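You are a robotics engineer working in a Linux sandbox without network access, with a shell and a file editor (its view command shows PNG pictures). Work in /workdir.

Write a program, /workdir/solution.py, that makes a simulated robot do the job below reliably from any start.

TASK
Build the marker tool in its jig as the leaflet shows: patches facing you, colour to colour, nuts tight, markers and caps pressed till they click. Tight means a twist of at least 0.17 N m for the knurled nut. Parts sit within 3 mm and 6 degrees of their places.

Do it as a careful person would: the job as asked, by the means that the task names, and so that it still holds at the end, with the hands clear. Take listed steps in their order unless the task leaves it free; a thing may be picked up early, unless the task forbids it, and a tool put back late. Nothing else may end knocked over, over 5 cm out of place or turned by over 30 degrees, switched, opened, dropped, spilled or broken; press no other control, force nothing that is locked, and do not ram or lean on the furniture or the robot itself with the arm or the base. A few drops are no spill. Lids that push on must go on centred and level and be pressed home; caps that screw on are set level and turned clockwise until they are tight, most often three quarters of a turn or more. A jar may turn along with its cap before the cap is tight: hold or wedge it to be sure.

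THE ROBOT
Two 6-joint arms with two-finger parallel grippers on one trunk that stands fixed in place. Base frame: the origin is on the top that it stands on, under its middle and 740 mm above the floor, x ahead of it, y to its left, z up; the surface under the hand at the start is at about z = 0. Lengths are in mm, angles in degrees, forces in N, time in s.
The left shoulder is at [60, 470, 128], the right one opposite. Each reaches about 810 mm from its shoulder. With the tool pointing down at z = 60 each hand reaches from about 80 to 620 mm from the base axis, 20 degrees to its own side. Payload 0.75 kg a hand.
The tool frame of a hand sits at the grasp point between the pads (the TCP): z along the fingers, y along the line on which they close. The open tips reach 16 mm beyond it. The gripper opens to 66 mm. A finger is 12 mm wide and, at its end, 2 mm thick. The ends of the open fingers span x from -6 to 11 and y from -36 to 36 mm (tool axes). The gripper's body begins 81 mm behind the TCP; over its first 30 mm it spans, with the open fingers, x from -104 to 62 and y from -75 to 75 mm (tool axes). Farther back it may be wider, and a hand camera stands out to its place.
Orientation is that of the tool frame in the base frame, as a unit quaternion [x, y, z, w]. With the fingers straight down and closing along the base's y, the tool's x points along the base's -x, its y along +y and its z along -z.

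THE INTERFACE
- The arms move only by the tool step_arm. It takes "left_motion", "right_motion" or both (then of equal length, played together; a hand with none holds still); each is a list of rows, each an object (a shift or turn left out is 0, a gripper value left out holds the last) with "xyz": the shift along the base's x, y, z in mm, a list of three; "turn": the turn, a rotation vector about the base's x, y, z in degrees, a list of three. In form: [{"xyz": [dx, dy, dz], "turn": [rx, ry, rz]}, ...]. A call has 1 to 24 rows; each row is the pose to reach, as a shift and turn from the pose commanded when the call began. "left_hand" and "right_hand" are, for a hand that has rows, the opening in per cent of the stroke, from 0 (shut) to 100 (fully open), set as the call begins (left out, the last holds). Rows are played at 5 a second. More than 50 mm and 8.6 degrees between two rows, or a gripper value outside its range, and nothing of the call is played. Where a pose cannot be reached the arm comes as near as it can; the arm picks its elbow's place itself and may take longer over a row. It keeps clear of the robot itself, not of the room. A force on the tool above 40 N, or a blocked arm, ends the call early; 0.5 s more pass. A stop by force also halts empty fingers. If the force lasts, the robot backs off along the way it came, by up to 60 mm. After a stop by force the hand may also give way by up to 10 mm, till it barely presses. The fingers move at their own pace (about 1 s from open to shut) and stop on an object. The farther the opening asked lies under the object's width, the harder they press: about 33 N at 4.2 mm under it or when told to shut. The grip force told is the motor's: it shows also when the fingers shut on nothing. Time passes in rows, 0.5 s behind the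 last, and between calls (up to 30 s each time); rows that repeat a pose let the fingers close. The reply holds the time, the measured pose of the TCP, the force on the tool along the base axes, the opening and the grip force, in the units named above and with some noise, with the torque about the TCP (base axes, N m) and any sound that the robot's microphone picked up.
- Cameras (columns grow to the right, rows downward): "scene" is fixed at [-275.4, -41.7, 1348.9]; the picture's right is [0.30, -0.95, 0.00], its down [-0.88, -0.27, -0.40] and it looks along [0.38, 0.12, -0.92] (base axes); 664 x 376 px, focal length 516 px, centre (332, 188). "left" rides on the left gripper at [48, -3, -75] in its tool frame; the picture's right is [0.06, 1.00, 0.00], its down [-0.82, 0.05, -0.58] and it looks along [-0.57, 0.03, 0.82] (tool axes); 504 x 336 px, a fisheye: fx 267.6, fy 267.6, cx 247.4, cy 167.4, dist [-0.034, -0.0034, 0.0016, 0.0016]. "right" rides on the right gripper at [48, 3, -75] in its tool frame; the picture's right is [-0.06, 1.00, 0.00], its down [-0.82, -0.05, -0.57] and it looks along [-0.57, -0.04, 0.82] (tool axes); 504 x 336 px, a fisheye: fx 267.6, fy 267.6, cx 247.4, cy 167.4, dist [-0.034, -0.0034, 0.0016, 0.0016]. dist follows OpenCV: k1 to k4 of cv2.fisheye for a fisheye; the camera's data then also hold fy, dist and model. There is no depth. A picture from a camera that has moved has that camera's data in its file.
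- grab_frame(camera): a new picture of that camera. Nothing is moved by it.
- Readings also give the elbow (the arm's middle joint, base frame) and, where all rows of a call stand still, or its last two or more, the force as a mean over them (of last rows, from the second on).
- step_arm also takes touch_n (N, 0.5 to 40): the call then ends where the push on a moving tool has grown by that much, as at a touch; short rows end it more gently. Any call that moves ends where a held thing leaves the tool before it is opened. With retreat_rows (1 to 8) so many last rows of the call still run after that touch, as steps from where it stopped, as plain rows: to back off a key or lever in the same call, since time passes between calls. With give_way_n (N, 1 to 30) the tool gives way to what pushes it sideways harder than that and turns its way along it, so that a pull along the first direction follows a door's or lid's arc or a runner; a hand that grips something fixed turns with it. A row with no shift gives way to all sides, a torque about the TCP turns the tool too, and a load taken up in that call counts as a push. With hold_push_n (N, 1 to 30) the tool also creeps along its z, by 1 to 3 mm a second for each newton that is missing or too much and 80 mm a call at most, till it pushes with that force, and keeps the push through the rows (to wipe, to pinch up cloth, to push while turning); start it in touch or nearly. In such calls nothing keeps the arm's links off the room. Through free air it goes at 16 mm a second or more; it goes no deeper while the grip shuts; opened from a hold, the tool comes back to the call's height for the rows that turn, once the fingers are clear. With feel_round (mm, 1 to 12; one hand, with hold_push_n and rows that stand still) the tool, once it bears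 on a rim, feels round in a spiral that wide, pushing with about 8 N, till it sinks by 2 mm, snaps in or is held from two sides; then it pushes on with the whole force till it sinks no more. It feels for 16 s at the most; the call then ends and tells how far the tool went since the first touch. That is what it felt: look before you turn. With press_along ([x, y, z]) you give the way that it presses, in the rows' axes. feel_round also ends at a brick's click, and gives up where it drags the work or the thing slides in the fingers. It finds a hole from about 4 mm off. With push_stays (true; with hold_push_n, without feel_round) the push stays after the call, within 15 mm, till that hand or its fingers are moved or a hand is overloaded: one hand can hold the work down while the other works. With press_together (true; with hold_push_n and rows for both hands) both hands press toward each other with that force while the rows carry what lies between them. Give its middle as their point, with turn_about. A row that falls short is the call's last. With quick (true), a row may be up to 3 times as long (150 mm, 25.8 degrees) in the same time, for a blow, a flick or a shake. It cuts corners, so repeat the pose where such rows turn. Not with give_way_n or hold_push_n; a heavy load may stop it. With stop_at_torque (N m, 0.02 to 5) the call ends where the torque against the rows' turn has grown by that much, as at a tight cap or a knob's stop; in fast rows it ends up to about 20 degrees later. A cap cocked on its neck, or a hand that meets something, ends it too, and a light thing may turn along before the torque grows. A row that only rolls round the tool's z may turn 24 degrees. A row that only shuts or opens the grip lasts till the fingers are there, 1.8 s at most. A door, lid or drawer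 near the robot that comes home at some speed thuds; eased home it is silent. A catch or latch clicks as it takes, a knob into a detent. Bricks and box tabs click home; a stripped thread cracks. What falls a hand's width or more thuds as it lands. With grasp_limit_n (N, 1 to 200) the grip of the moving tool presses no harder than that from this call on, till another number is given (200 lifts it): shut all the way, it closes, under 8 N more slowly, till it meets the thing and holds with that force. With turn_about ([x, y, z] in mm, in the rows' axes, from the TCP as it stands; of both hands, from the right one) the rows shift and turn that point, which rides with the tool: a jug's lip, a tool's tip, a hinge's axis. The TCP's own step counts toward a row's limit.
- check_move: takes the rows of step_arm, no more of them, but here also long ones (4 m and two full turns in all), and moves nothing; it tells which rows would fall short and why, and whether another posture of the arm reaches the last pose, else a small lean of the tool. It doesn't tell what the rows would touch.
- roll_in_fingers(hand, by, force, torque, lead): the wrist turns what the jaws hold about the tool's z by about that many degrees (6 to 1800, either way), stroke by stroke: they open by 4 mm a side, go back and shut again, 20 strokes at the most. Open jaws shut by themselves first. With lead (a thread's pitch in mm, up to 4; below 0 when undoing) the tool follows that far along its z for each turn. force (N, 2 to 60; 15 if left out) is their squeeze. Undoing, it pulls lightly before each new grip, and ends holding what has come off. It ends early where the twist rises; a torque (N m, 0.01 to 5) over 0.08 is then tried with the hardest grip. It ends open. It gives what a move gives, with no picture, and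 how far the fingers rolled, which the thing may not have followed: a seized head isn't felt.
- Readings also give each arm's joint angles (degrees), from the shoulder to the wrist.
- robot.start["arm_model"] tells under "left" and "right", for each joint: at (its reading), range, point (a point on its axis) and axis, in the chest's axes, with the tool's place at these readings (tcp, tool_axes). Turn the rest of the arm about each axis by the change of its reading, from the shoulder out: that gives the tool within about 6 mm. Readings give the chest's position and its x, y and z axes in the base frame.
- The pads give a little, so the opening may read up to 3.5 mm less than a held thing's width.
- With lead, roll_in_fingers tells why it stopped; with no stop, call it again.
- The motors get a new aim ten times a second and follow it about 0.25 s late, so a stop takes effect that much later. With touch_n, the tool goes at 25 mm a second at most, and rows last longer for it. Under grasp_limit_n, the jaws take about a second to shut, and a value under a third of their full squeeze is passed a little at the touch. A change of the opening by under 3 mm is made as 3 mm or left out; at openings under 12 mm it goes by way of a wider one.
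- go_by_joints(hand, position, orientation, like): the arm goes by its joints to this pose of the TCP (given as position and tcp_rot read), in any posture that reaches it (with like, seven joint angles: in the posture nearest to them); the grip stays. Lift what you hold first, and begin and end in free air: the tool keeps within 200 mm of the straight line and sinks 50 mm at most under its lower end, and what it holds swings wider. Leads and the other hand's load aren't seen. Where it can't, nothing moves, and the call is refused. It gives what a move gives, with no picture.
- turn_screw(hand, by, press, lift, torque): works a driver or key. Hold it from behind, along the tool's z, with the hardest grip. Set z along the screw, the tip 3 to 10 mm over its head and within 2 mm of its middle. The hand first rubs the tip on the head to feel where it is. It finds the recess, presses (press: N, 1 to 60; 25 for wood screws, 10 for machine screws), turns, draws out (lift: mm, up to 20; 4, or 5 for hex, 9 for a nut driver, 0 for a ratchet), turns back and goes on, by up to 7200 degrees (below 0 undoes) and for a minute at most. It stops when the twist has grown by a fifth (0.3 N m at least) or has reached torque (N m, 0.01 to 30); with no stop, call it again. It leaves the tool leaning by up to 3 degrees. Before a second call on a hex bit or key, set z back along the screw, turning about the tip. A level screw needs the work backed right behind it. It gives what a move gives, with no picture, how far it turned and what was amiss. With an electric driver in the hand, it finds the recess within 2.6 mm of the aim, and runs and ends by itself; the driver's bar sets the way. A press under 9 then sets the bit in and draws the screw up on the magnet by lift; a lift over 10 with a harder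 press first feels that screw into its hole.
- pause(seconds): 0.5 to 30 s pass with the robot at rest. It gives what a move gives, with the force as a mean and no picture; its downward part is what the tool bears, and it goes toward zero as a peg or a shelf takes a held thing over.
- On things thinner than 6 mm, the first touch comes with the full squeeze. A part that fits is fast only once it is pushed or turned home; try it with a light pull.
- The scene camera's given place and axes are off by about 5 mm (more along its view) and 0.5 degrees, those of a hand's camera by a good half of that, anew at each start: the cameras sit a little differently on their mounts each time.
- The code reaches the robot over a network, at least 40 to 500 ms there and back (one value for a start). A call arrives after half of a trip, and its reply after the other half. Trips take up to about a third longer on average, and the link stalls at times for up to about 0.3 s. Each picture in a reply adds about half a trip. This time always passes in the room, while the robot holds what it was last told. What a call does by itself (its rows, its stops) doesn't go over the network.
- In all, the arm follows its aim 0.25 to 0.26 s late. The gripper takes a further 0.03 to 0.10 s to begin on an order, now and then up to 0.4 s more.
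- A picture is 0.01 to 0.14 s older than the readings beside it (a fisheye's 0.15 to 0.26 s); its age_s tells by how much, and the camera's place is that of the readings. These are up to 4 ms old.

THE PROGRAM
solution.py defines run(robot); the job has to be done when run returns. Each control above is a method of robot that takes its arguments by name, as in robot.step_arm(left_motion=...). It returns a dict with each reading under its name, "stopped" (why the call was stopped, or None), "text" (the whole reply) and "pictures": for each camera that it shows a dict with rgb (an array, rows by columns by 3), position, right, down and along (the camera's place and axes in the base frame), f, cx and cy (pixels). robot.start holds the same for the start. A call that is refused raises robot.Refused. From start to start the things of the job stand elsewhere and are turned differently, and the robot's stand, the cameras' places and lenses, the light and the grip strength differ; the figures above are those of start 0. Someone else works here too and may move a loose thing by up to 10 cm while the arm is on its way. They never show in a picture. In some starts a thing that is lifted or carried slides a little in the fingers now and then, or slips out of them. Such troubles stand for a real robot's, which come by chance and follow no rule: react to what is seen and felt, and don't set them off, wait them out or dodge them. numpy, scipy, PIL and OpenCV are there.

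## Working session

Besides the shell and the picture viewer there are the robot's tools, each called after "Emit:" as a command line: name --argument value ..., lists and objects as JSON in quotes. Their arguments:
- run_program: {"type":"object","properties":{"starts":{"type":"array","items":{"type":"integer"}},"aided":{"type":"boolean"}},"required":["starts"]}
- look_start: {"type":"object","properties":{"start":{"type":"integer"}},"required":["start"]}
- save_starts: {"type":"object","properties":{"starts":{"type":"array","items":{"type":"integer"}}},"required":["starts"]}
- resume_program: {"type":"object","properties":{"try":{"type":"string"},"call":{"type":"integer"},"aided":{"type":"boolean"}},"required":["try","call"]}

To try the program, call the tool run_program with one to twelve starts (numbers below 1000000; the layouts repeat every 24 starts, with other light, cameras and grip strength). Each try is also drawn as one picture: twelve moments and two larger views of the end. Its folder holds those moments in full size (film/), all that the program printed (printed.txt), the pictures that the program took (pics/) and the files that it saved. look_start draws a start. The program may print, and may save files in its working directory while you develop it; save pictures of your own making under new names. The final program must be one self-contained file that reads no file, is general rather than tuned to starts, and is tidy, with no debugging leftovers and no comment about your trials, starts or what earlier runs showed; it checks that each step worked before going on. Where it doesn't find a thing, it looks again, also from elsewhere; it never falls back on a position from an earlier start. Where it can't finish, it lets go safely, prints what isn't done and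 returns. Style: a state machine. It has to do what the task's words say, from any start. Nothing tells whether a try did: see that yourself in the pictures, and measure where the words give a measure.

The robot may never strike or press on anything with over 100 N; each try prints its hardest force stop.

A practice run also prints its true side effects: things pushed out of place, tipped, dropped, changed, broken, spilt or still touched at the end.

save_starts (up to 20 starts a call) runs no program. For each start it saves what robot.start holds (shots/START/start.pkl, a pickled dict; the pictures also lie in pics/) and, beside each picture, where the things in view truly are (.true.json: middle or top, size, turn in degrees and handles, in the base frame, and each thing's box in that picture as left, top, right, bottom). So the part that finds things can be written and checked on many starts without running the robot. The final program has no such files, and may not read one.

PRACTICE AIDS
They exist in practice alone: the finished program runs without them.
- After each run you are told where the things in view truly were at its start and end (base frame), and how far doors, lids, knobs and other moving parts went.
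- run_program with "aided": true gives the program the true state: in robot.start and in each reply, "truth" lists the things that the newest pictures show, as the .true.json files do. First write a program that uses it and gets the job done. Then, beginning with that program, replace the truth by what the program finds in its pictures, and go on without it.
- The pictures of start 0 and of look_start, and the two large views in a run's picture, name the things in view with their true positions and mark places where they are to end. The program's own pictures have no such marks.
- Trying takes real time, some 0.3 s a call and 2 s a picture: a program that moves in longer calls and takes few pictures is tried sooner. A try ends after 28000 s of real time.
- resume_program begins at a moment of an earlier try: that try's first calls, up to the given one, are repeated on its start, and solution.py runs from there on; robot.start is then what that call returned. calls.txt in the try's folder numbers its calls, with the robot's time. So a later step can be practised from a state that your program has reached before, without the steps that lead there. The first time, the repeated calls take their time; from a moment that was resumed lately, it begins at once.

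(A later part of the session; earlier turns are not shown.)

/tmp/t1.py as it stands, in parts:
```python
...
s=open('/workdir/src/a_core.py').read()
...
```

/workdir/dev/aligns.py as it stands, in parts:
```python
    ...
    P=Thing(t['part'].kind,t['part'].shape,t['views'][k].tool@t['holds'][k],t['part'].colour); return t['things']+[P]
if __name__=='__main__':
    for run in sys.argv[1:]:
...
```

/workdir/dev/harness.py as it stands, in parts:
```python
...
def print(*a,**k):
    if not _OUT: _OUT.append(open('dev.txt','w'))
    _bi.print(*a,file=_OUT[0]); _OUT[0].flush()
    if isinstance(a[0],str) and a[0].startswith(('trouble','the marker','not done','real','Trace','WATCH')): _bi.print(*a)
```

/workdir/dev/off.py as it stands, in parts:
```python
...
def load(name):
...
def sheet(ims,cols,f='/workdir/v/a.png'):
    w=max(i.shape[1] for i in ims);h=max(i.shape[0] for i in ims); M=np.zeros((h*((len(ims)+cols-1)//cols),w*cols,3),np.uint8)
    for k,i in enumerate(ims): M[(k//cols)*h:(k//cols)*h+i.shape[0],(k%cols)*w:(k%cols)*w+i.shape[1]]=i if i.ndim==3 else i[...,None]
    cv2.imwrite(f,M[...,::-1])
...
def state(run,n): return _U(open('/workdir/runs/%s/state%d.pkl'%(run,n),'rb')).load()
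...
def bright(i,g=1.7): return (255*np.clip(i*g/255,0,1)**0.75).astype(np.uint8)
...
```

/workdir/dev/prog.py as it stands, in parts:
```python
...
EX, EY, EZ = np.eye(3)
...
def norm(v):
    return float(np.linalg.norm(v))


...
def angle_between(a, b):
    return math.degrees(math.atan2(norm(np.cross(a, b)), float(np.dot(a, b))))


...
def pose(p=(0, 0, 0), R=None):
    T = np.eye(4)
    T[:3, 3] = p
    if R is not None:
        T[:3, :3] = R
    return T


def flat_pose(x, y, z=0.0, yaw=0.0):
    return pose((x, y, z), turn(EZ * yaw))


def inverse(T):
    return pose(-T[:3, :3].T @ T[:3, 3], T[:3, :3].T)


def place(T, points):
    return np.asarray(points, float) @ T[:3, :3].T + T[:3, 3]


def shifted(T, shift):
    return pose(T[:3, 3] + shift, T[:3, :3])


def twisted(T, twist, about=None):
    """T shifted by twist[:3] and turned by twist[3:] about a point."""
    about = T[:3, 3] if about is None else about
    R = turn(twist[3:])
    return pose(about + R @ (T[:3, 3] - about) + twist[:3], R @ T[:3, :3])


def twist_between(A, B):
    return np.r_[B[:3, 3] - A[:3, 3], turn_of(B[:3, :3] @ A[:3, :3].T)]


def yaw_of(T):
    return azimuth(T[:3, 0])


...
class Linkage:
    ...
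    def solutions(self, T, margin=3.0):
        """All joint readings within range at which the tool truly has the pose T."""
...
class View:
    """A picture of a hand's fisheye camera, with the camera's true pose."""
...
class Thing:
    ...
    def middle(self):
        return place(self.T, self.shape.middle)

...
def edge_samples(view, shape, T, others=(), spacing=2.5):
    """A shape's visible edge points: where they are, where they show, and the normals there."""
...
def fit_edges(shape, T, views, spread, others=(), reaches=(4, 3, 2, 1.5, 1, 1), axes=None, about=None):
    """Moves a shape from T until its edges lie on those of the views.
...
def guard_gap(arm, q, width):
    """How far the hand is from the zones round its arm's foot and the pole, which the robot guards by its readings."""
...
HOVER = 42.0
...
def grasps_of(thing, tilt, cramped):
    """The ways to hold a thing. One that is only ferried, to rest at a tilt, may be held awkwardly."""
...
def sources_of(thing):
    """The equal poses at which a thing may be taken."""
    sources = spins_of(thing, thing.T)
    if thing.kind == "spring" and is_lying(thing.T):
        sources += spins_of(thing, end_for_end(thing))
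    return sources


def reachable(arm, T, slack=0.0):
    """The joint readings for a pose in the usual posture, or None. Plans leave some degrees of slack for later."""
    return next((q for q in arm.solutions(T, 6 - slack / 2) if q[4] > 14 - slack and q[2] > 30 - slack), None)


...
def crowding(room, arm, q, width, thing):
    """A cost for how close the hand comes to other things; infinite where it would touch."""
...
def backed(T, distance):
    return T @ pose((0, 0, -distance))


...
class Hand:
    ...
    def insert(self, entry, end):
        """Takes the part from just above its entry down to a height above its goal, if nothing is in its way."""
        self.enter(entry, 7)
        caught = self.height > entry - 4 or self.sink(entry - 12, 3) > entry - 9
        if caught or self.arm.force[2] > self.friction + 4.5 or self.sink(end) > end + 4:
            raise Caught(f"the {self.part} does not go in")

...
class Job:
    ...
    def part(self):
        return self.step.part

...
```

View /workdir/v/a.png

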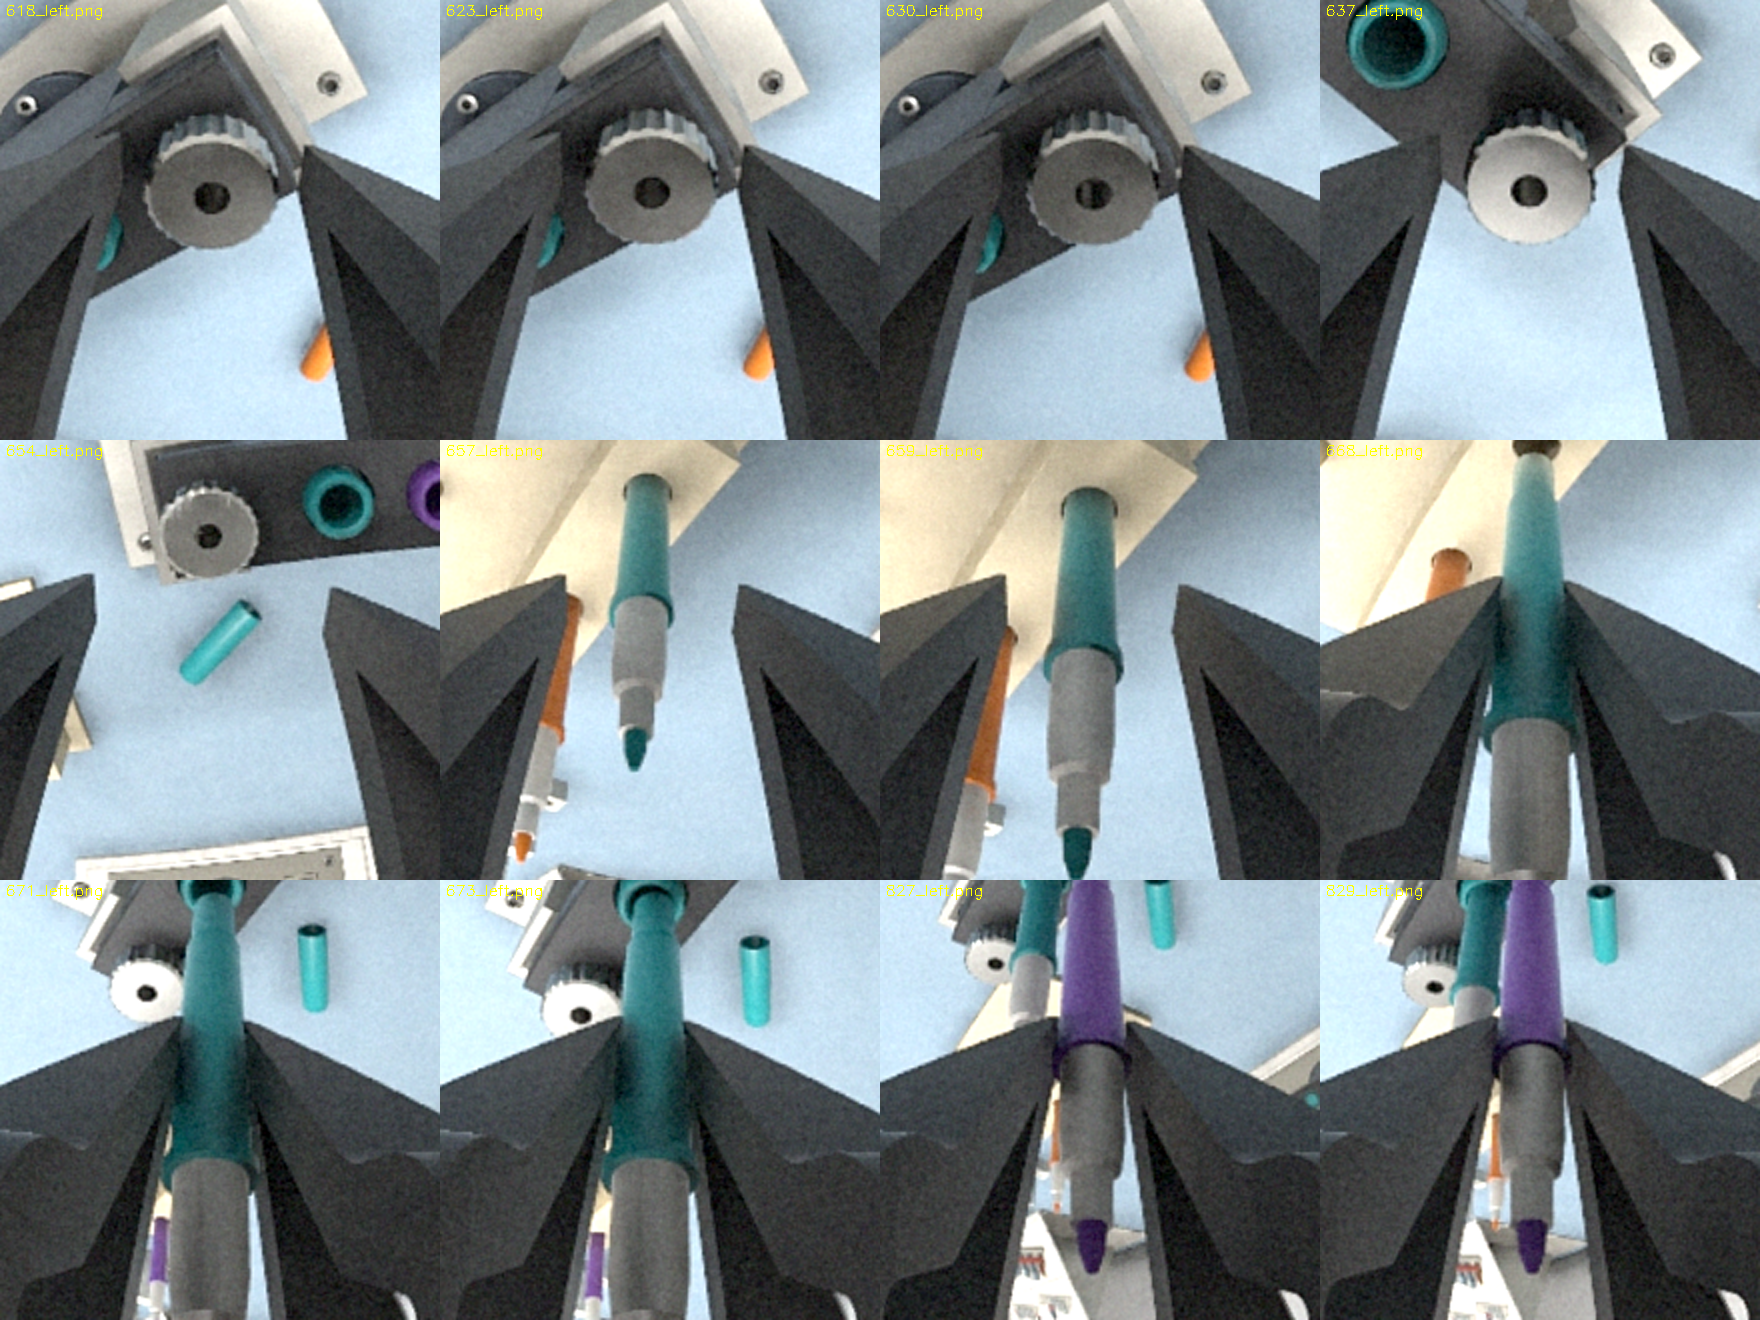

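```bash
cd /workdir; cat > /tmp/q2.py <<'EOF'
import sys,re,time; sys.path.insert(0,'/workdir/dev')
from off import *
job=state('071_start302',95); cell=job.cell; room=job.room; arm=cell.left
print(arm.fix)
step=min(job.steps[1:4],key=lambda s:norm(s.part.middle[:2]-(121,363))); part=step.part; job.step=step; print(part.T[:3,3])
for g in grasps_of(part,0,True):
    res=[]
    for T in sources_of(part):
        tool=T@inverse(g.hold)
        qs=[reachable(arm,at) for at in (tool,backed(tool,HOVER),shifted(tool,40*EZ))]
        if all(q is not None for q in qs): res.append((round(min(guard_gap(arm,q,27.4) for q in qs),1),round(yaw_of(T))))
    if res and g.cost<6: print(round(angle_between(g.hold[:3,2],-EZ)),round(g.cost,1),len(res),max(res))
EOF
timeout 100 python3 /tmp/q2.py; grep -n "def anchor_pose" -B1 -A40 src/h_find.py; grep -n "def held_part" -A28 src/h_find.py; grep -n "def find_big" -A22 src/h_find.py;  grep -n "def refit" -A25 src/h_find.py
```

```text
[ 0.79  0.4  -0.6  -3.41 -0.08  1.95 -0.21  2.53 -4.53 -0.09  0.31 -0.01 -1.08 -1.44 -0.85]
[117. 282.   0.]
50 5.2 20 (np.float64(69.8), -75)
45 4.2 20 (np.float64(69.6), -75)
40 3.3 21 (np.float64(69.4), -75)
35 2.5 22 (np.float64(69.3), -75)
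30 1.9 23 (np.float64(69.3), -75)
25 1.3 23 (np.float64(68.4), -75)
20 0.8 23 (np.float64(61.7), -60)
15 0.5 23 (np.float64(54.4), -45)
10 0.2 23 (np.float64(48.2), -45)
5 0.1 23 (np.float64(40.9), -45)
0 0.0 22 (np.float64(32.9), -45)
5 0.1 22 (np.float64(37.0), 135)
10 0.2 22 (np.float64(43.4), 135)
15 0.5 22 (np.float64(49.8), 135)
20 0.8 22 (np.float64(57.5), 90)
25 1.3 22 (np.float64(65.8), 90)
30 1.9 21 (np.float64(65.2), 135)
35 2.5 19 (np.float64(62.0), 150)
40 3.3 17 (np.float64(65.7), 150)
45 4.2 17 (np.float64(67.6), 150)
50 5.2 16 (np.float64(68.2), 150)
341-
342:def anchor_pose(thing, T, views, others):
343-    """The pose of a thing that takes a part, from views along one line that have it near T."""
344-    axes, spread = about(2, azimuth(thing.middle - views[-1].eye)), (0.7, 0.7, 0.5)
345-    fits = [fit_edges(thing.shape, shifted(T, axes @ shift), views, (*spread, 0.1, 0.1, 0.2), others, axes=axes)
346-            for shift in [np.zeros(3)] + [1.5 * heading(a) for a in range(0, 360, 60)]]
347-    found, share = max(fits, key=lambda fit: fit[1] - 0.015 * norm((fit[0][:3, 3] - T[:3, 3]) @ axes / spread) ** 2)
348-    print("  anchor", (found[:3, 3] - T[:3, 3]) @ axes, round(share, 2))  # DEV
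349-    return found if share > 0.2 else T
350-
351-
352-def tip_pose(marker, views, others):
353-    """A fitted marker's pose, shifted to where its tip is. The tip has play, and shows higher the farther off it is."""
354-    T, axes = marker.T, about(2, azimuth(marker.middle - views[-1].eye))
355-    shift = lambda found: (place(found, 105.6 * EZ) - place(T, 105.6 * EZ)) @ axes
356-    fits = [fit_edges(marker.shape, shifted(T, axes @ start), views, (0.01, 2.5, 3.5, 1.5, 0.1, 0.2), others,
357-                      axes=axes, about=95 * EZ) for start in itertools.product((0,), (0, -2.2, 2.2), (-1, 2.5))]
358-    found, share = max(fits, key=lambda fit: fit[1] - 0.015 * norm((shift(fit[0]) - 1.2 * EZ) / (0.3, 1.8, 2.5)) ** 2)
359-    _, aside, up = shift(found)
360-    print("  anchor", shift(found), round(share, 2))  # DEV
361-    return shifted(T, axes @ (np.clip(0.83 * (up - 1.85), -3, 3), aside, 0)) if share > 0.2 else T
362-
363-
364-def seated_pose(thing, views, others):
365-    """The pose of a part that is in its place or stands proud of it, and the share of its edges found."""
366-    spread = (0.5, 0.5, 3, 0.4, 0.4, 0.4) if thing.kind in ROUND else (2, 2, 3, 2, 2, 2)
367-    fits = [fit_edges(thing.shape, shifted(thing.T, up * EZ), views, spread, others, (6, 4, 3, 2, 1.5, 1, 1))
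368-            for up in (0, 5, 10, 16)]
369-    return max(fits, key=lambda fit: fit[1] + 0.05 * (fit is fits[0]))
370-
371-
372-def glints_in(mouth, view):
373-    """Whether a spring's wire shows in the mouth of a bore."""
374-    uv, seen = in_sight(view, place(mouth, np.vstack([ring(0, r)[:, :3] for r in np.linspace(1, 8, 6)])))
375-    return seen.mean() > 0.6 and np.percentile(sample(evidence(view, None), uv[seen]), 95) > 1.2
376-
377-
378-def best_reading(views, kinds, colour, others, point):
379-    """The part, standing or lying, that best explains the views round a point, and how sure that is."""
380-    if "nut" in kinds:
381-        return fallen_nut(views, others, point)
382-    blob, tried = Blob(views, colour, others, point + 12 * EZ, 70), []
302:def held_part(view, thing, hold, point):
303-    """A thing's pose in the hand, where it may have slid down or turned about a point, and how sure that is."""
304-    def fit(slid, spread, reaches):
305-        T = shifted(view.tool @ hold, -slid * EZ)
306-        return fit_edges(thing.shape, T, [view], spread, (), reaches, view.tool[:3, :3], point)
307-
308-    def merit(fit):
309-        shift = place(fit[0], point) - place(view.tool @ hold, point)
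310-        turn = angle_between(fit[0][:3, 2], (view.tool @ hold)[:3, 2])
311-        return fit[1] + 0.08 * (fit is fits[0]) - 0.015 * norm(shift[:2]) - 0.04 * max(shift[2], 0) - 0.014 * turn
312-
313-    fits = [fit(0, (0.4, 0.4, 0.5, 1, 0.6, 1), (4, 3, 2, 1.5, 1, 1))]
314-    fits += [fit(slid, (1.5, 0.4, 1.5, 1, turn, 1), (8, 5, 3, 2, 1.5, 1, 1)) for slid in (0, 4, 9) for turn in (0.6, 4)]
315-    T, share = max(fits, key=merit)
316-    return inverse(view.tool) @ T, share
317-
318-
319-def held_spring(view, hold):
320-    """Shifts a helix sideways onto the wire, which is warmer in colour than what lies behind it.
321-
322-    A shift toward the camera shows poorly, and counts half.
323-    """
324-    rgb, wire = cv2.GaussianBlur(view.rgb.astype(np.float32), (0, 0), 0.9), spring_wire()
325-    red, blue = np.exp(-view.arm.cast)
326-    warmth = rgb @ np.float32((red, 0.15, -blue)) / (cv2.GaussianBlur(rgb[..., 1], (0, 0), 8) + 10)
327-    moved = lambda x: hold @ pose((x[0], x[1], 0))
328-
329-    def misfit(x):
330-        uv, seen = in_sight(view, place(view.tool @ moved(x), wire @ about(2, 20 * x[2])))
80:def find_big(kind, chart, others, bases=(0.0,), yaws=range(0, 360, 4)):
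81-    """The best pose of an upright thing with straight edges, and the share of its edges found."""
82-    shape, fits = SHAPES[kind], []
83-    for base in bases:
84-        for T in chart.likely_poses(shape, base, LEVELS[kind], yaws):
85-            views = nearest_views(chart.views, place(T, shape.middle))
86-            for turned in (T, T @ flat_pose(0, 0, 0, 180)) if kind in ("housing", "plate rack") else (T,):
87-                turned = shifted(turned, place(T, shape.middle) - place(turned, shape.middle))
88-                fits.append(fit_edges(shape, turned, views, (4, 4, 4, 1, 1, 3), others))
89-    return max(fits, key=lambda fit: fit[1])
90-
91-
92-def find_plate(chart, others):
93-    """The best pose of the plate, which lies on its rack or, if it fell, anywhere and maybe propped up aslant."""
94-    shape, yaws = SHAPES["plate"], range(0, 180, 4)
95-    fits = [find_big("plate", chart, others, (16.0, 0.0), yaws)]
96-    for base in (16.0, 8.0, 0.0) if fits[0][1] < 0.6 else ():
97-        for T, roll in itertools.product(chart.likely_poses(shape, base, LEVELS["plate"], yaws), (0, 30, -30)):
98-            views = nearest_views(chart.views, place(T, shape.middle))
99-            fits.append(fit_edges(shape, T @ pose(R=about(0, roll)), views, (5, 5, 5, 10, 4, 4), others,
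100-                                  (8, 6, 4, 3, 2, 1.5, 1, 1), T[:3, :3]))
101-    return max((fit for fit in fits if not is_lying(fit[0])), key=lambda fit: fit[1] + 0.04 * (fit is fits[0]))
102-
282:def refit(thing, views, others, slack=3.0):
283-    """A resting part's pose as the views show it, and how sure it is that it is there (above 0.4: it is)."""
284-    shape, T, lying = thing.shape, thing.T, is_lying(thing.T)
285-    under = support(others, (thing.middle + np.outer((-1, 0, 1), thing.axis) * (shape.radius + 4))[:, :2])
286-    level = thing.kind in ROUND and (not lying or np.ptp(under) == 0 and thing.kind != "nut")
287-    if level and lying:
288-        T = lying_pose(shape, np.r_[thing.middle[:2], under[1]], azimuth(thing.axis))
289-    if thing.kind == "nut" and not lying:
290-        T = shifted(T, max(under[1] - 1 + shape.middle[2] - thing.middle[2], 0) * EZ)
291-    if thing.kind == "spring":
292-        blob = Blob(views, None, others, thing.middle, 45)
293-        T, _ = blob.climb(shape, T, np.vstack([SLIDES, SPIN]) if lying else SLIDES, (2, 1, 0.4))
294-        return T, blob.contrast(shape, T)
295-    tilt, rise = 0.5 if level else 4.0, 0.25 if thing.kind == "nut" else 0.7
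296-    T, share = fit_edges(shape, T, views, (slack, slack, rise, tilt, tilt, slack), others, (6, 4, 3, 2, 1.5, 1, 1))
297-    if thing.kind == "nut":
298-        return T, min(share * 1.3, nut_likeness(T, views, others))
299-    return T, min(share * 1.3, 1.5 * colour_shown(thing, T, views, others) if thing.colour else 1)
300-
301-
302-def held_part(view, thing, hold, point):
303-    """A thing's pose in the hand, where it may have slid down or turned about a point, and how sure that is."""
304-    def fit(slid, spread, reaches):
305-        T = shifted(view.tool @ hold, -slid * EZ)
306-        return fit_edges(thing.shape, T, [view], spread, (), reaches, view.tool[:3, :3], point)
307-
```

```bash
cd /workdir; python3 - <<'EOF'
import cv2,glob,numpy as np,json
ims=[]
for n in (684,686,688,696,702,705,718,720,731,744,768,788,829,899,962):
    f=f'/workdir/runs/072_start353/pics/{n}_left.png'
    i=cv2.imread(f); i=(255*np.clip(i*1.7/255,0,1)**0.75).astype(np.uint8)[0:240,170:330]; i=cv2.resize(i,None,fx=2,fy=2,interpolation=cv2.INTER_CUBIC); cv2.putText(i,str(n),(5,15),0,0.5,(0,255,255),1); ims.append(i)
    d=json.load(open(f[:-4]+'.json')); print(n,d['position'],d['along'])
cv2.imwrite('/workdir/v/a.png',np.vstack([np.hstack(ims[k:k+5]) for k in(0,5,10)]))
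EOF
sed -n 680,725p runs/072_start353/calls.txt | tr '\n' ';'; grep -n '"marker"' src/f_parts.py; grep -n "def fit_edges" -A48 src/e_fit.py; grep -n "class View" -A45 src/c_view.py
```

```text
684 [229.5, 247.0, 235.5] [0.4223, -0.6767, -0.6032]
686 [344.7, -0.9, 161.8] [0.4554, -0.7506, -0.4788]
688 [350.8, -11.2, 152.5] [0.4625, -0.7613, -0.4543]
696 [354.9, -17.2, 183.3] [0.438, -0.7568, -0.4852]
702 [228.7, 278.5, 263.0] [0.4532, -0.7567, -0.4713]
705 [228.4, 280.4, 252.5] [0.4612, -0.7632, -0.4526]
718 [228.3, 279.6, 263.8] [0.4508, -0.76, -0.4681]
720 [228.8, 279.9, 251.9] [0.4581, -0.7584, -0.4636]
731 [228.6, 279.2, 252.8] [0.4551, -0.7576, -0.4678]
744 [227.1, 279.5, 252.5] [0.4591, -0.7566, -0.4655]
768 [228.6, 280.2, 251.7] [0.4617, -0.7563, -0.4633]
788 [226.2, 280.1, 252.3] [0.4556, -0.7601, -0.4634]
829 [225.4, 279.1, 250.5] [0.464, -0.7558, -0.462]
899 [226.6, 279.3, 252.9] [0.4599, -0.7593, -0.4603]
962 [228.6, 281.6, 251.1] [0.4604, -0.7605, -0.4579]
680 1216.1 s step_arm;681 1217.2 s step_arm;682 1218.4 s step_arm;683 1219.5 s step_arm;684 1221.7 s step_arm;685 1222.8 s step_arm;686 1224.7 s step_arm;687 1226.0 s step_arm;688 1227.4 s step_arm;689 1227.6 s grab_frame;690 1229.8 s step_arm;691 1230.0 s grab_frame;692 1232.1 s step_arm;693 1233.2 s step_arm;694 1234.4 s step_arm;695 1235.5 s step_arm;696 1237.6 s step_arm;697 1238.7 s step_arm;698 1240.6 s step_arm;699 1242.0 s step_arm;700 1243.3 s step_arm;701 1243.5 s grab_frame;702 1245.8 s step_arm;703 1246.0 s grab_frame;704 1248.3 s step_arm;705 1249.5 s step_arm;706 1250.6 s step_arm;707 1252.7 s step_arm;708 1253.9 s step_arm;709 1255.8 s step_arm;710 1257.2 s step_arm;711 1258.5 s step_arm;712 1258.8 s grab_frame;713 1260.8 s step_arm;714 1261.0 s grab_frame;715 1263.3 s step_arm;716 1264.5 s step_arm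;717 1265.6 s step_arm;718 1267.7 s step_arm;719 1268.8 s step_arm;720 1270.8 s step_arm;721 1272.1 s step_arm;722 1273.4 s step_arm;723 1273.6 s grab_frame;724 1275.8 s step_arm;725 1276.0 s grab_frame;6:ROUND = ("spring", "plunger", "nut", "marker", "cap")
51:    "marker": turned_shape((0, 20, 5), (20, 82.3, 5.7), (82.3, 84.6, 6.85), (84.6, 100, 5.2), (100, 105.6, 4.6),
90:def fit_edges(shape, T, views, spread, others=(), reaches=(4, 3, 2, 1.5, 1, 1), axes=None, about=None):
91-    """Moves a shape from T until its edges lie on those of the views.
92-
93-    spread is how far T may be off: shift and turn about the given axes.
94-    Returns the pose, and the share of its edges that were found.
95-    """
96-    axes = np.kron(np.eye(2), np.eye(3) if axes is None else axes)
97-    about = place(T, shape.middle if about is None else about)
98-    first, moved, share = T, np.zeros(6), 0.0
99-    for reach in reaches:
100-        A, b = np.diag(np.asarray(spread, float) ** -2), -moved / np.square(spread)
101-        found = count = 0
102-        for view in views:
103-            points, uv, normals = edge_samples(view, shape, T, others)
104-            if len(points) < 4:
105-                continue
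106-            offset, clear = nearest_edges(view, uv, normals, reach)
107-            shift = np.stack([((view.project(points + 0.01 * e) - uv) * normals).sum(1) * 100 for e in np.eye(3)], 1)
108-            J = np.c_[shift, np.radians(np.cross(points - about - axes[:3, :3] @ moved[:3], shift))] @ axes
109-            weight = clear / (1 + (offset / reach) ** 2) ** 2
110-            weight *= 2 / reach / (1 + weight.sum() / 150)
111-            A += J.T @ (J * weight[:, None])
112-            b += J.T @ (weight * offset)
113-            found, count = found + (clear * np.exp(-0.5 * (offset / 0.9) ** 2)).sum(), count + len(points)
114-        moved += np.linalg.solve(A, b)
115-        T, share = twisted(first, axes @ moved, about), found / (count + 10)
116-    return T, share
5:class View:
6-    """A picture of a hand's fisheye camera, with the camera's true pose."""
7-
8-    def __init__(self, arm, picture):
9-        self.arm, self.width, self.rgb = arm, arm.width, picture["rgb"]
10-        self.f, self.centre = picture["f"], np.array([picture["cx"], picture["cy"]])
11-        self.dist = np.asarray(picture["dist"], float)
12-        u, _, vt = np.linalg.svd(np.c_[picture["right"], picture["down"], picture["along"]])
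13-        self.told = pose(picture["position"], u @ vt) @ inverse(arm.mount)
14-        self.near = arm.q.copy()
15-        arm.reading_bias.append(place(inverse(arm.read), self.told[:3, 3]))
16-        self.q = self.T = self.tool = None
17-        self.cache = {}
18-        self.locate()
19-
20-    def locate(self):
21-        self.q = self.arm.refine(self.near, self.told @ pose(-np.median(self.arm.reading_bias, axis=0)))
22-        self.set_pose(self.arm.camera(self.q))
23-
24-    def set_pose(self, T):
25-        self.T, self.tool = T, T @ inverse(self.arm.true_mount())
26-
27-    @property
28-    def eye(self):
29-        return self.T[:3, 3]
30-
31-    def stretch(self, theta):
32-        t2, k = theta * theta, self.dist
33-        return 1 + t2 * (k[0] + t2 * (k[1] + t2 * (k[2] + t2 * k[3])))
34-
35-    def pixels(self, local):
36-        """Where points given in the camera's axes show."""
37-        r = np.hypot(local[..., 0], local[..., 1]) + 1e-9
38-        theta = np.minimum(np.arctan2(r, local[..., 2]), 1.6)
39-        return self.centre + local[..., :2] * (self.f * theta * self.stretch(theta) / r)[..., None]
40-
41-    def project(self, points):
42-        return self.pixels((np.asarray(points, float) - self.eye) @ self.T[:3, :3])
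43-
44-    def local_rays(self, uv):
45-        xy = (np.asarray(uv, float) - self.centre) / self.f
46-        r = np.hypot(xy[..., 0], xy[..., 1]) + 1e-12
47-        theta = r
48-        for _ in range(5):
49-            theta = r / self.stretch(theta)
50-        return np.concatenate([xy * (np.sin(theta) / r)[..., None], np.cos(theta)[..., None]], -1)
```

View /workdir/v/a.png

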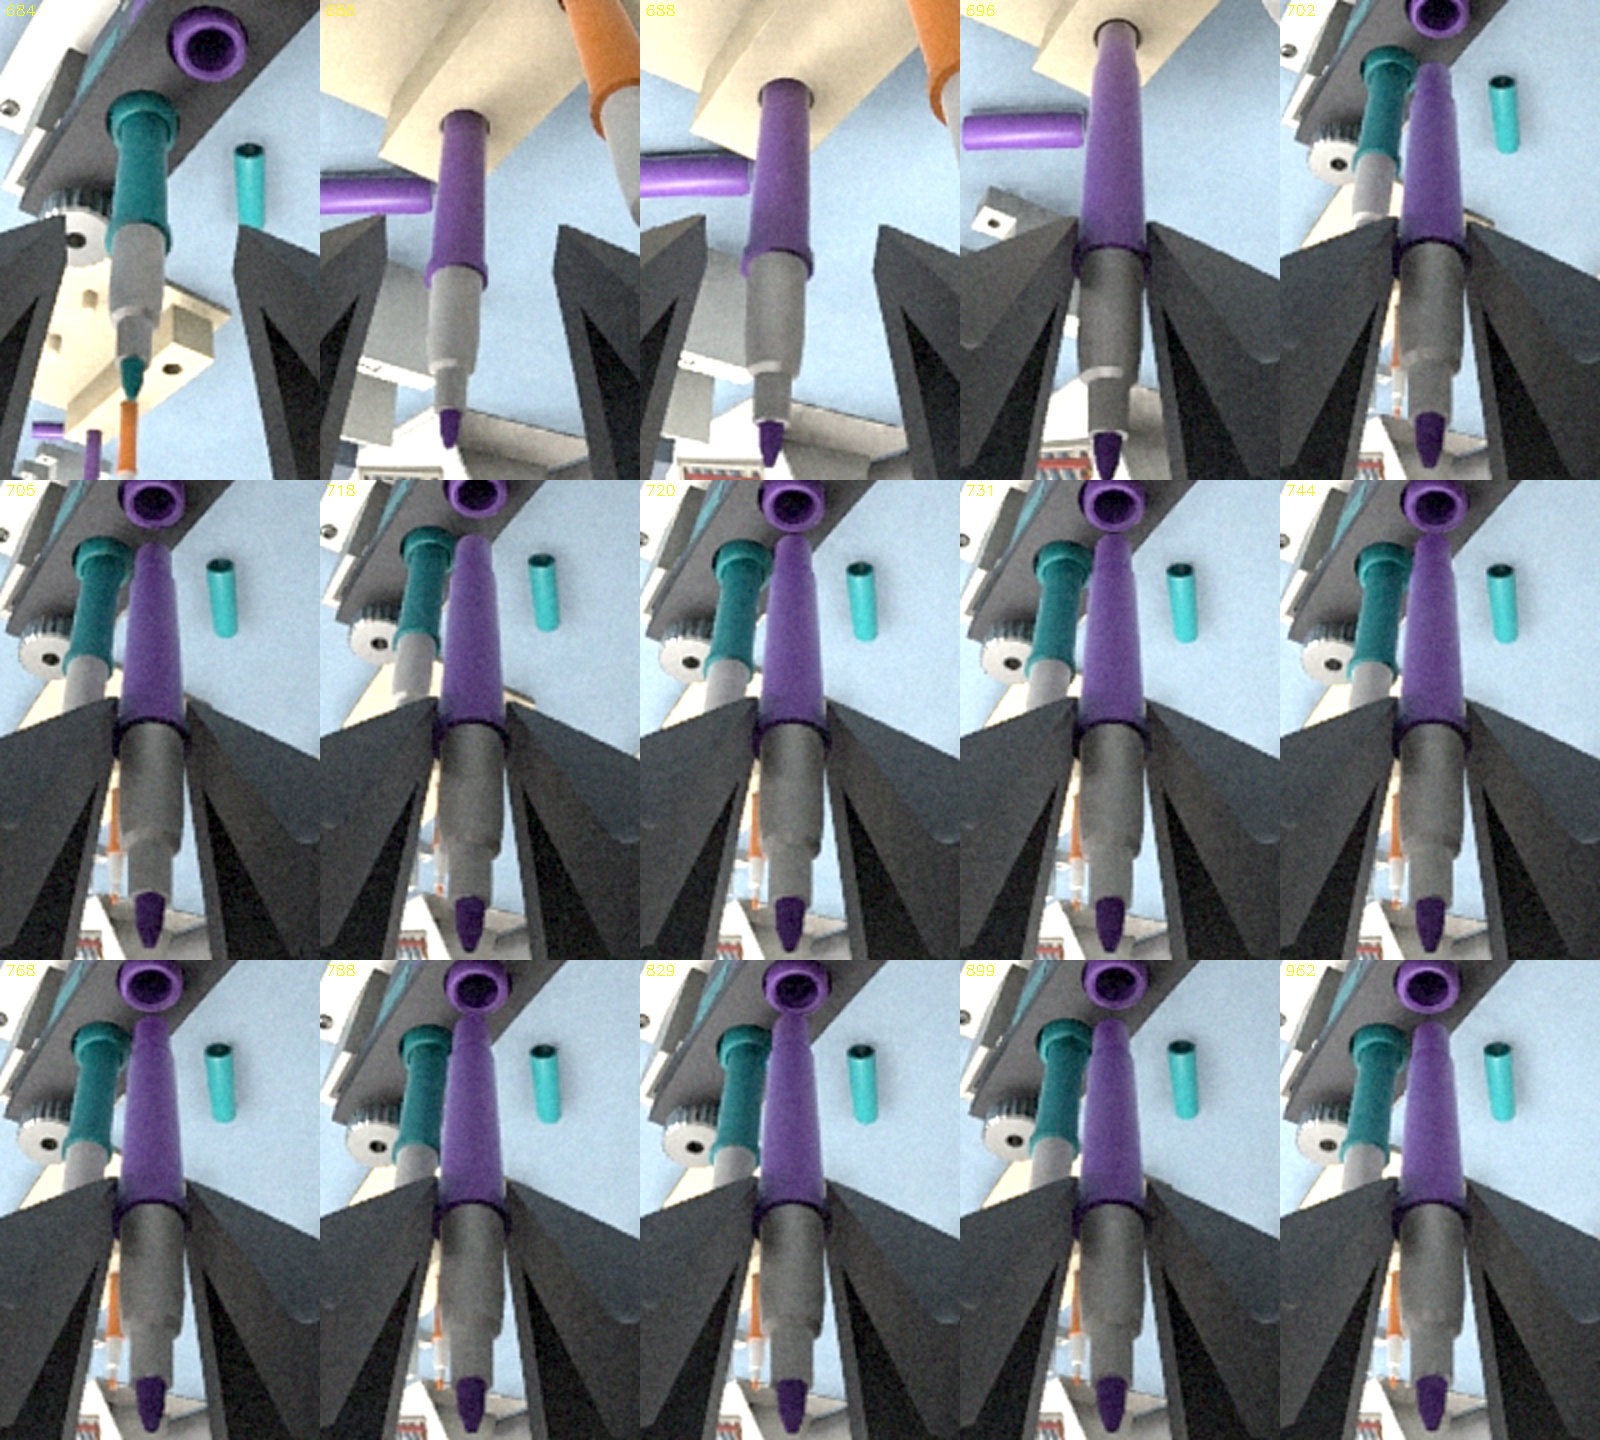

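```bash
cd /workdir; grep -n "spring" runs/068_start302/dev.txt | head -30; cat > /tmp/q2.py <<'EOF'
import sys,re,time; sys.path.insert(0,'/workdir/dev')
from off import *
job=state('071_start302',95); cell=job.cell; room=job.room; arm=cell.left
for s in job.steps[1:4]: print(s.part.T[:3,3])
step=job.steps[1]; part=step.part; job.step=step; part.T=flat_pose(121,363,0)
for s in job.steps[2:4]: s.part.T=None
for g in grasps_of(part,0,True):
    res=[]
    for T in sources_of(part):
        tool=T@inverse(g.hold)
        qs=[reachable(arm,at) for at in (tool,backed(tool,HOVER),shifted(tool,40*EZ))]
        if all(q is not None for q in qs): res.append((round(min(guard_gap(arm,q,27.4) for q in qs),1),round(yaw_of(T)),round(crowding(room,arm,qs[0],27.4,part),1)))
    if res and g.cost<9: print(round(angle_between(g.hold[:3,2],-EZ)),round(g.cost,1),len(res),max(res))
EOF
timeout 100 python3 /tmp/q2.py
```

```text
25:  inspect spring [475. 421.  15.] [0. 0. 1.] 2 0.67
26:spring left  cost 4.7 lean 0 40.4 40.4
27:  pick spring [-15.8 -15.4   0.    0.    0.    0. ] 0.08
28:trouble: the spring is not where it was
29:[85 t=191] spring
30:  found spring [509. 512.  15.]
31:[94 t=208] spring
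32:  inspect spring [509. 513.  15.] [0. 0. 1.] 2 0.65
33:spring left  cost 4.7 lean 0 40.4 40.4
34:  pick spring [0.4 0.4 0.  0.  0.  0. ] 0.62
35:  pick spring [0. 0. 0. 0. 0. 0.] 0.66
48:trouble: the spring does not go in
51:[129 t=278] spring
52:  inspect spring [509.6  507.05  15.  ] [0. 0. 1.] 2 0.7
53:spring left  cost 4.8 lean 0 40.4 40.4
54:  pick spring [-0.4  0.4  0.   0.   0.   0. ] 0.65
55:  pick spring [0. 0. 0. 0. 0. 0.] 0.69
71:[168 t=347] spring
72:  inspect spring [117. 283.  15.] [0. 0. 1.] 2 0.68
73:spring left  cost 4.7 lean 0 40.4 40.4
74:  pick spring [-1.4  0.4  0.   0.   0.   0. ] 0.58
75:  pick spring [0. 0. 0. 0. 0. 0.] 0.65
91:[201 t=410] spring
92:  inspect spring [68. 92. 15.] [0. 0. 1.] 0 0.25
93:trouble: the spring is not where it was thought to be
94:[201 t=410] spring
95:  found spring [-71.  236.   10.2]
96:[210 t=433] spring
97:  inspect spring [-71. 236.  15.] [0. 0. 1.] 2 0.06
98:trouble: the spring is not where it was thought to be
[117. 282.   0.]
[474. 420.   0.]
[54.18 94.35 10.2 ]
65 8.7 20 (np.float64(-2.5), 0, inf)
60 7.4 19 (np.float64(-3.0), -60, inf)
55 6.2 19 (np.float64(-3.3), -60, inf)
50 5.2 19 (np.float64(-3.6), -60, inf)
45 4.2 19 (np.float64(-3.8), -60, inf)
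40 3.3 19 (np.float64(-3.9), -60, inf)
35 2.5 19 (np.float64(-4.0), -60, inf)
30 1.9 19 (np.float64(-4.0), -60, inf)
25 1.3 21 (np.float64(-3.9), -60, inf)
20 0.8 23 (np.float64(-3.7), -60, inf)
15 0.5 23 (np.float64(-3.7), -60, inf)
10 0.2 23 (np.float64(-8.2), -60, inf)
5 0.1 23 (np.float64(-10.2), -60, inf)
0 0.0 23 (np.float64(-13.8), -60, inf)
5 0.1 22 (np.float64(-16.9), 105, inf)
10 0.2 22 (np.float64(-13.5), 105, inf)
15 0.5 21 (np.float64(-17.6), 90, inf)
20 0.8 21 (np.float64(-15.9), 150, inf)
25 1.3 17 (np.float64(-12.2), 90, inf)
30 1.9 15 (np.float64(-11.7), 90, inf)
35 2.5 15 (np.float64(-10.6), 165, inf)
40 3.3 13 (np.float64(-13.6), 180, inf)
45 4.2 13 (np.float64(-10.6), 180, inf)
50 5.2 12 (np.float64(-14.8), -165, inf)
55 6.2 12 (np.float64(-12.7), -165, inf)
60 7.4 5 (np.float64(-21.6), 60, inf)
65 8.7 2 (np.float64(-24.8), 45, inf)
20 8.8 23 (np.float64(-7.0), -60, inf)
15 8.5 23 (np.float64(-6.8), -60, inf)
10 8.2 23 (np.float64(-10.0), -60, inf)
5 8.1 23 (np.float64(-13.7), -60, inf)
0 8.0 23 (np.float64(-16.7), 105, inf)
5 8.1 22 (np.float64(-13.5), 105, inf)
10 8.2 22 (np.float64(-10.1), 105, inf)
15 8.5 21 (np.float64(-16.2), 90, inf)
20 8.8 21 (np.float64(-12.7), 90, inf)
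20 8.8 22 (np.float64(-0.4), -60, inf)
15 8.5 23 (np.float64(-0.3), -60, inf)
10 8.2 23 (np.float64(-5.2), -60, inf)
5 8.1 23 (np.float64(-9.3), -75, inf)
0 8.0 23 (np.float64(-11.8), -60, inf)
5 8.1 22 (np.float64(-14.7), -60, inf)
10 8.2 22 (np.float64(-16.8), 105, inf)
15 8.5 22 (np.float64(-13.1), 105, inf)
20 8.8 21 (np.float64(-17.3), 150, inf)
```

```bash
cd /workdir; grep -l check_move dev/*.py | head; grep -n -A22 "inspect spring \[12[0-9]\|inspect spring \[11[0-9]\.[0-9 ]* 36" runs/068_start302/dev.txt runs/066_start254/dev.txt | cut -c1-170 | head -60; ls -d runs/0[4-7]*_start* | awk -F'start' '$2%24==14'; grep -h -i "keeps clear\|robot itself\|too near" runs/0*/printed.txt | cut -c1-330 | sort | uniq -c | sort -rn | head -8
```

```text
runs/068_start302/dev.txt:107:  inspect spring [123. 365.  15.] [0. 0. 1.] 2 0.67
runs/068_start302/dev.txt-108-spring left aside cost 23.7 lean 15 40.4 40.4
runs/068_start302/dev.txt-109-  pick spring [0.4 1.  0.  0.  0.  0. ] 0.59
runs/068_start302/dev.txt-110-  pick spring [0.4 0.  0.  0.  0.  0. ] 0.66
runs/068_start302/dev.txt-111-  grip 19.6 [-1.08  0.    0.58 -0.06 -0.42 -0.2 ]
runs/068_start302/dev.txt-112-  hold [0.06 0.34 0.01 0.   0.   0.  ] 1.13 19.6 0
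runs/068_start302/dev.txt-113-  hold [-0.11  0.35 -0.03  0.    0.    0.  ] 0.85 19.6 0
runs/068_start302/dev.txt-114-  sink -0.3 [-0.03 -0.51  0.49 -0.12  0.09  0.08] [-0.7  1.9  8.7]
runs/068_start302/dev.txt-115-[294 t=674] spring
runs/068_start302/dev.txt-116-  inspect spring [119.93 218.42  15.  ] [0. 0. 1.] 2 0.69
runs/068_start302/dev.txt-117-spring left  cost 4.6 lean 0 40.4 40.4
runs/068_start302/dev.txt-118-  pick spring [0.  0.6 0.  0.  0.  0. ] 0.61
runs/068_start302/dev.txt-119-  pick spring [0. 0. 0. 0. 0. 0.] 0.66
runs/068_start302/dev.txt-120-  grip 19.2 [-0.97  0.33 -0.16 -0.1  -0.18  0.02]
runs/068_start302/dev.txt-121-  hold [-0.07  0.   -0.    0.    0.    0.  ] 0.65 19.2 0
runs/068_start302/dev.txt-122-  hold [0.22 0.13 0.   0.   0.   0.  ] 0.54 19.2 0
runs/068_start302/dev.txt-123-  drift [0.73 0.25 0.49] 0.55
runs/068_start302/dev.txt-124-  anchor [ 0.04  0.11 -0.42] 0.57
runs/068_start302/dev.txt-125-  anchor goal [0.81 0.45 0.05] 5.25
runs/068_start302/dev.txt-126-  hold [ 0.04 -0.08  0.    0.    0.    0.  ] 0.51 19.2 0
runs/068_start302/dev.txt-127-  drift [0.59 0.41 0.7 ] 0.55
runs/068_start302/dev.txt-128-  anchor [ 0.09  0.07 -0.55] 0.63
runs/068_start302/dev.txt-129-  anchor goal [0.91 0.52 0.11] 5.25
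runs/061_start206
runs/066_start254
runs/068_start302
runs/071_start302
runs/072_start350grep: runs/066_start254/dev.txt: No such file or directory
```

```bash
cd /workdir; cat > /tmp/q3.py <<'EOF'
import sys,re,time,json; sys.path.insert(0,'/workdir/dev')
from off import *
from PIL import Image
job=state('071_start305',100); cell=job.cell; room=job.room; arm=cell.left; arm.fix[:]=0; arm.reading_bias=[]
def view(n):
    f=f'/workdir/runs/072_start353/pics/{n}_left'; d=json.load(open(f+'.json')); d['rgb']=np.array(Image.open(f+'.png').convert('RGB'))
    u,_,vt=np.linalg.svd(np.c_[d['right'],d['down'],d['along']]); told=pose(d['position'],u@vt)@inverse(arm.mount)
    arm.q=arm.solutions(told)[0]; arm.read=told; arm.width=11.4; arm.reading_bias=[]
    return View(arm,d)
part=[s.part for s in job.steps if str(s.part)=='purple marker'][0]; teal=[s.part for s in job.steps if str(s.part)=='teal marker'][0]
def grasp(lean): return [g for g in grasps_of(part,None,False) if abs(angle_between(g.hold[:3,2],-EZ)-lean)<1][0]
v=view(668); print('lean',angle_between(v.tool[:3,2],-EZ)); v2=view(696); print('lean',angle_between(v2.tool[:3,2],-EZ))
pickle.dump(None,open('/tmp/x.pkl','wb'))
if __name__=='__main__':
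  ims=[]
  for n,th,lean in ((668,teal,15),(671,teal,15),(696,part,25),(702,part,25),(829,part,25)):
    v=view(n); g=grasp(lean); res=[]
    for slid in (0,5,10,15,20,25):
        for t in (0,-8,8,-16,16):
            T=shifted(v.tool@g.hold,-slid*EZ); T=twisted(T,np.r_[0,0,0,t*v.tool[:3,1]],place(v.tool@g.hold,g.point))
            F,sh=fit_edges(th.shape,T,[v],(2,2,2,1,4,1),(),(8,5,3,2,1.5,1,1),v.tool[:3,:3],g.point)
            res.append((round(sh,2),slid,t,twist_between(v.tool@g.hold,F)[3:]@v.tool[:3,:3],place(F,g.point)-place(v.tool@g.hold,g.point),F))
    res.sort(key=lambda r:-r[0]); print(n); [print('  ',*r[:5]) for r in res[:4]]; print('   plain',[r[0] for r in res if r[1:3]==(0,0)])
    A=cv2.resize(bright(v.rgb),None,fx=2,fy=2)
    for u in edge_samples(v,th.shape,res[0][5],spacing=2.5)[1]: cv2.circle(A,tuple(int(2*x+.5) for x in u),1,(255,0,0),-1)
    ims.append(A[:,340:660])
  sheet(ims,5)
EOF
timeout 100 python3 /tmp/q3.py
```

```text
lean 16.503041439755652
lean 26.01228045507197
668
   0.67 5 0 [ 0.73 -0.08 -0.2 ] [-2.74  2.77 -1.59]
   0.65 0 0 [ 0.75  1.28 -0.22] [-1.97  1.42 -2.16]
   0.58 0 -8 [ 0.63 -2.73 -0.18] [-2.26  1.98 -0.98]
   0.51 20 -8 [ 0.56 -6.57 -0.12] [ -2.2    1.36 -19.28]
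   plain [np.float64(0.65)]
671
   0.63 5 0 [ 0.7  -0.06 -0.19] [-2.92  2.96 -1.47]
   0.58 0 0 [ 0.72  0.13 -0.19] [-3.2   3.41  0.15]
   0.55 5 8 [ 0.92  4.52 -0.26] [-3.7   4.06 -2.29]
   0.49 10 8 [ 0.94  5.48 -0.28] [-2.92  2.77 -3.96]
   plain [np.float64(0.58)]
696
   0.76 25 0 [ 0.59  0.82 -0.29] [ -2.69   1.89 -26.34]
   0.75 25 8 [ 0.61  0.87 -0.25] [ -2.74   1.97 -26.3 ]
   0.67 25 -8 [ 0.32 -4.05 -0.14] [ -2.06   1.07 -24.67]
   0.65 25 -16 [ 0.26 -5.17 -0.13] [ -1.91   0.85 -24.25]
   plain [np.float64(0.41)]
702
   0.73 25 -16 [ 0.71 -9.83 -0.3 ] [ -0.14  -2.22 -25.73]
   0.65 25 -8 [ 0.79 -9.33 -0.29] [ -0.59  -1.44 -23.64]
   0.56 20 -16 [ 0.8  -8.77 -0.35] [ -0.77  -1.12 -21.92]
   0.53 20 -8 [ 0.87 -6.63 -0.36] [ -0.49  -1.58 -19.26]
   plain [np.float64(0.37)]
829
   0.64 25 -16 [ 1.29 -7.62 -0.6 ] [ -0.35  -1.68 -25.78]
   0.63 25 -8 [ 1.46 -6.55 -0.6 ] [ -0.91  -0.97 -25.69]
   0.56 20 -16 [ 1.39 -7.93 -0.63] [ -1.79   0.48 -22.12]
   0.48 20 -8 [ 0.99 -4.87 -0.44] [ -2.63   1.17 -18.34]
   plain [np.float64(0.35)]
```

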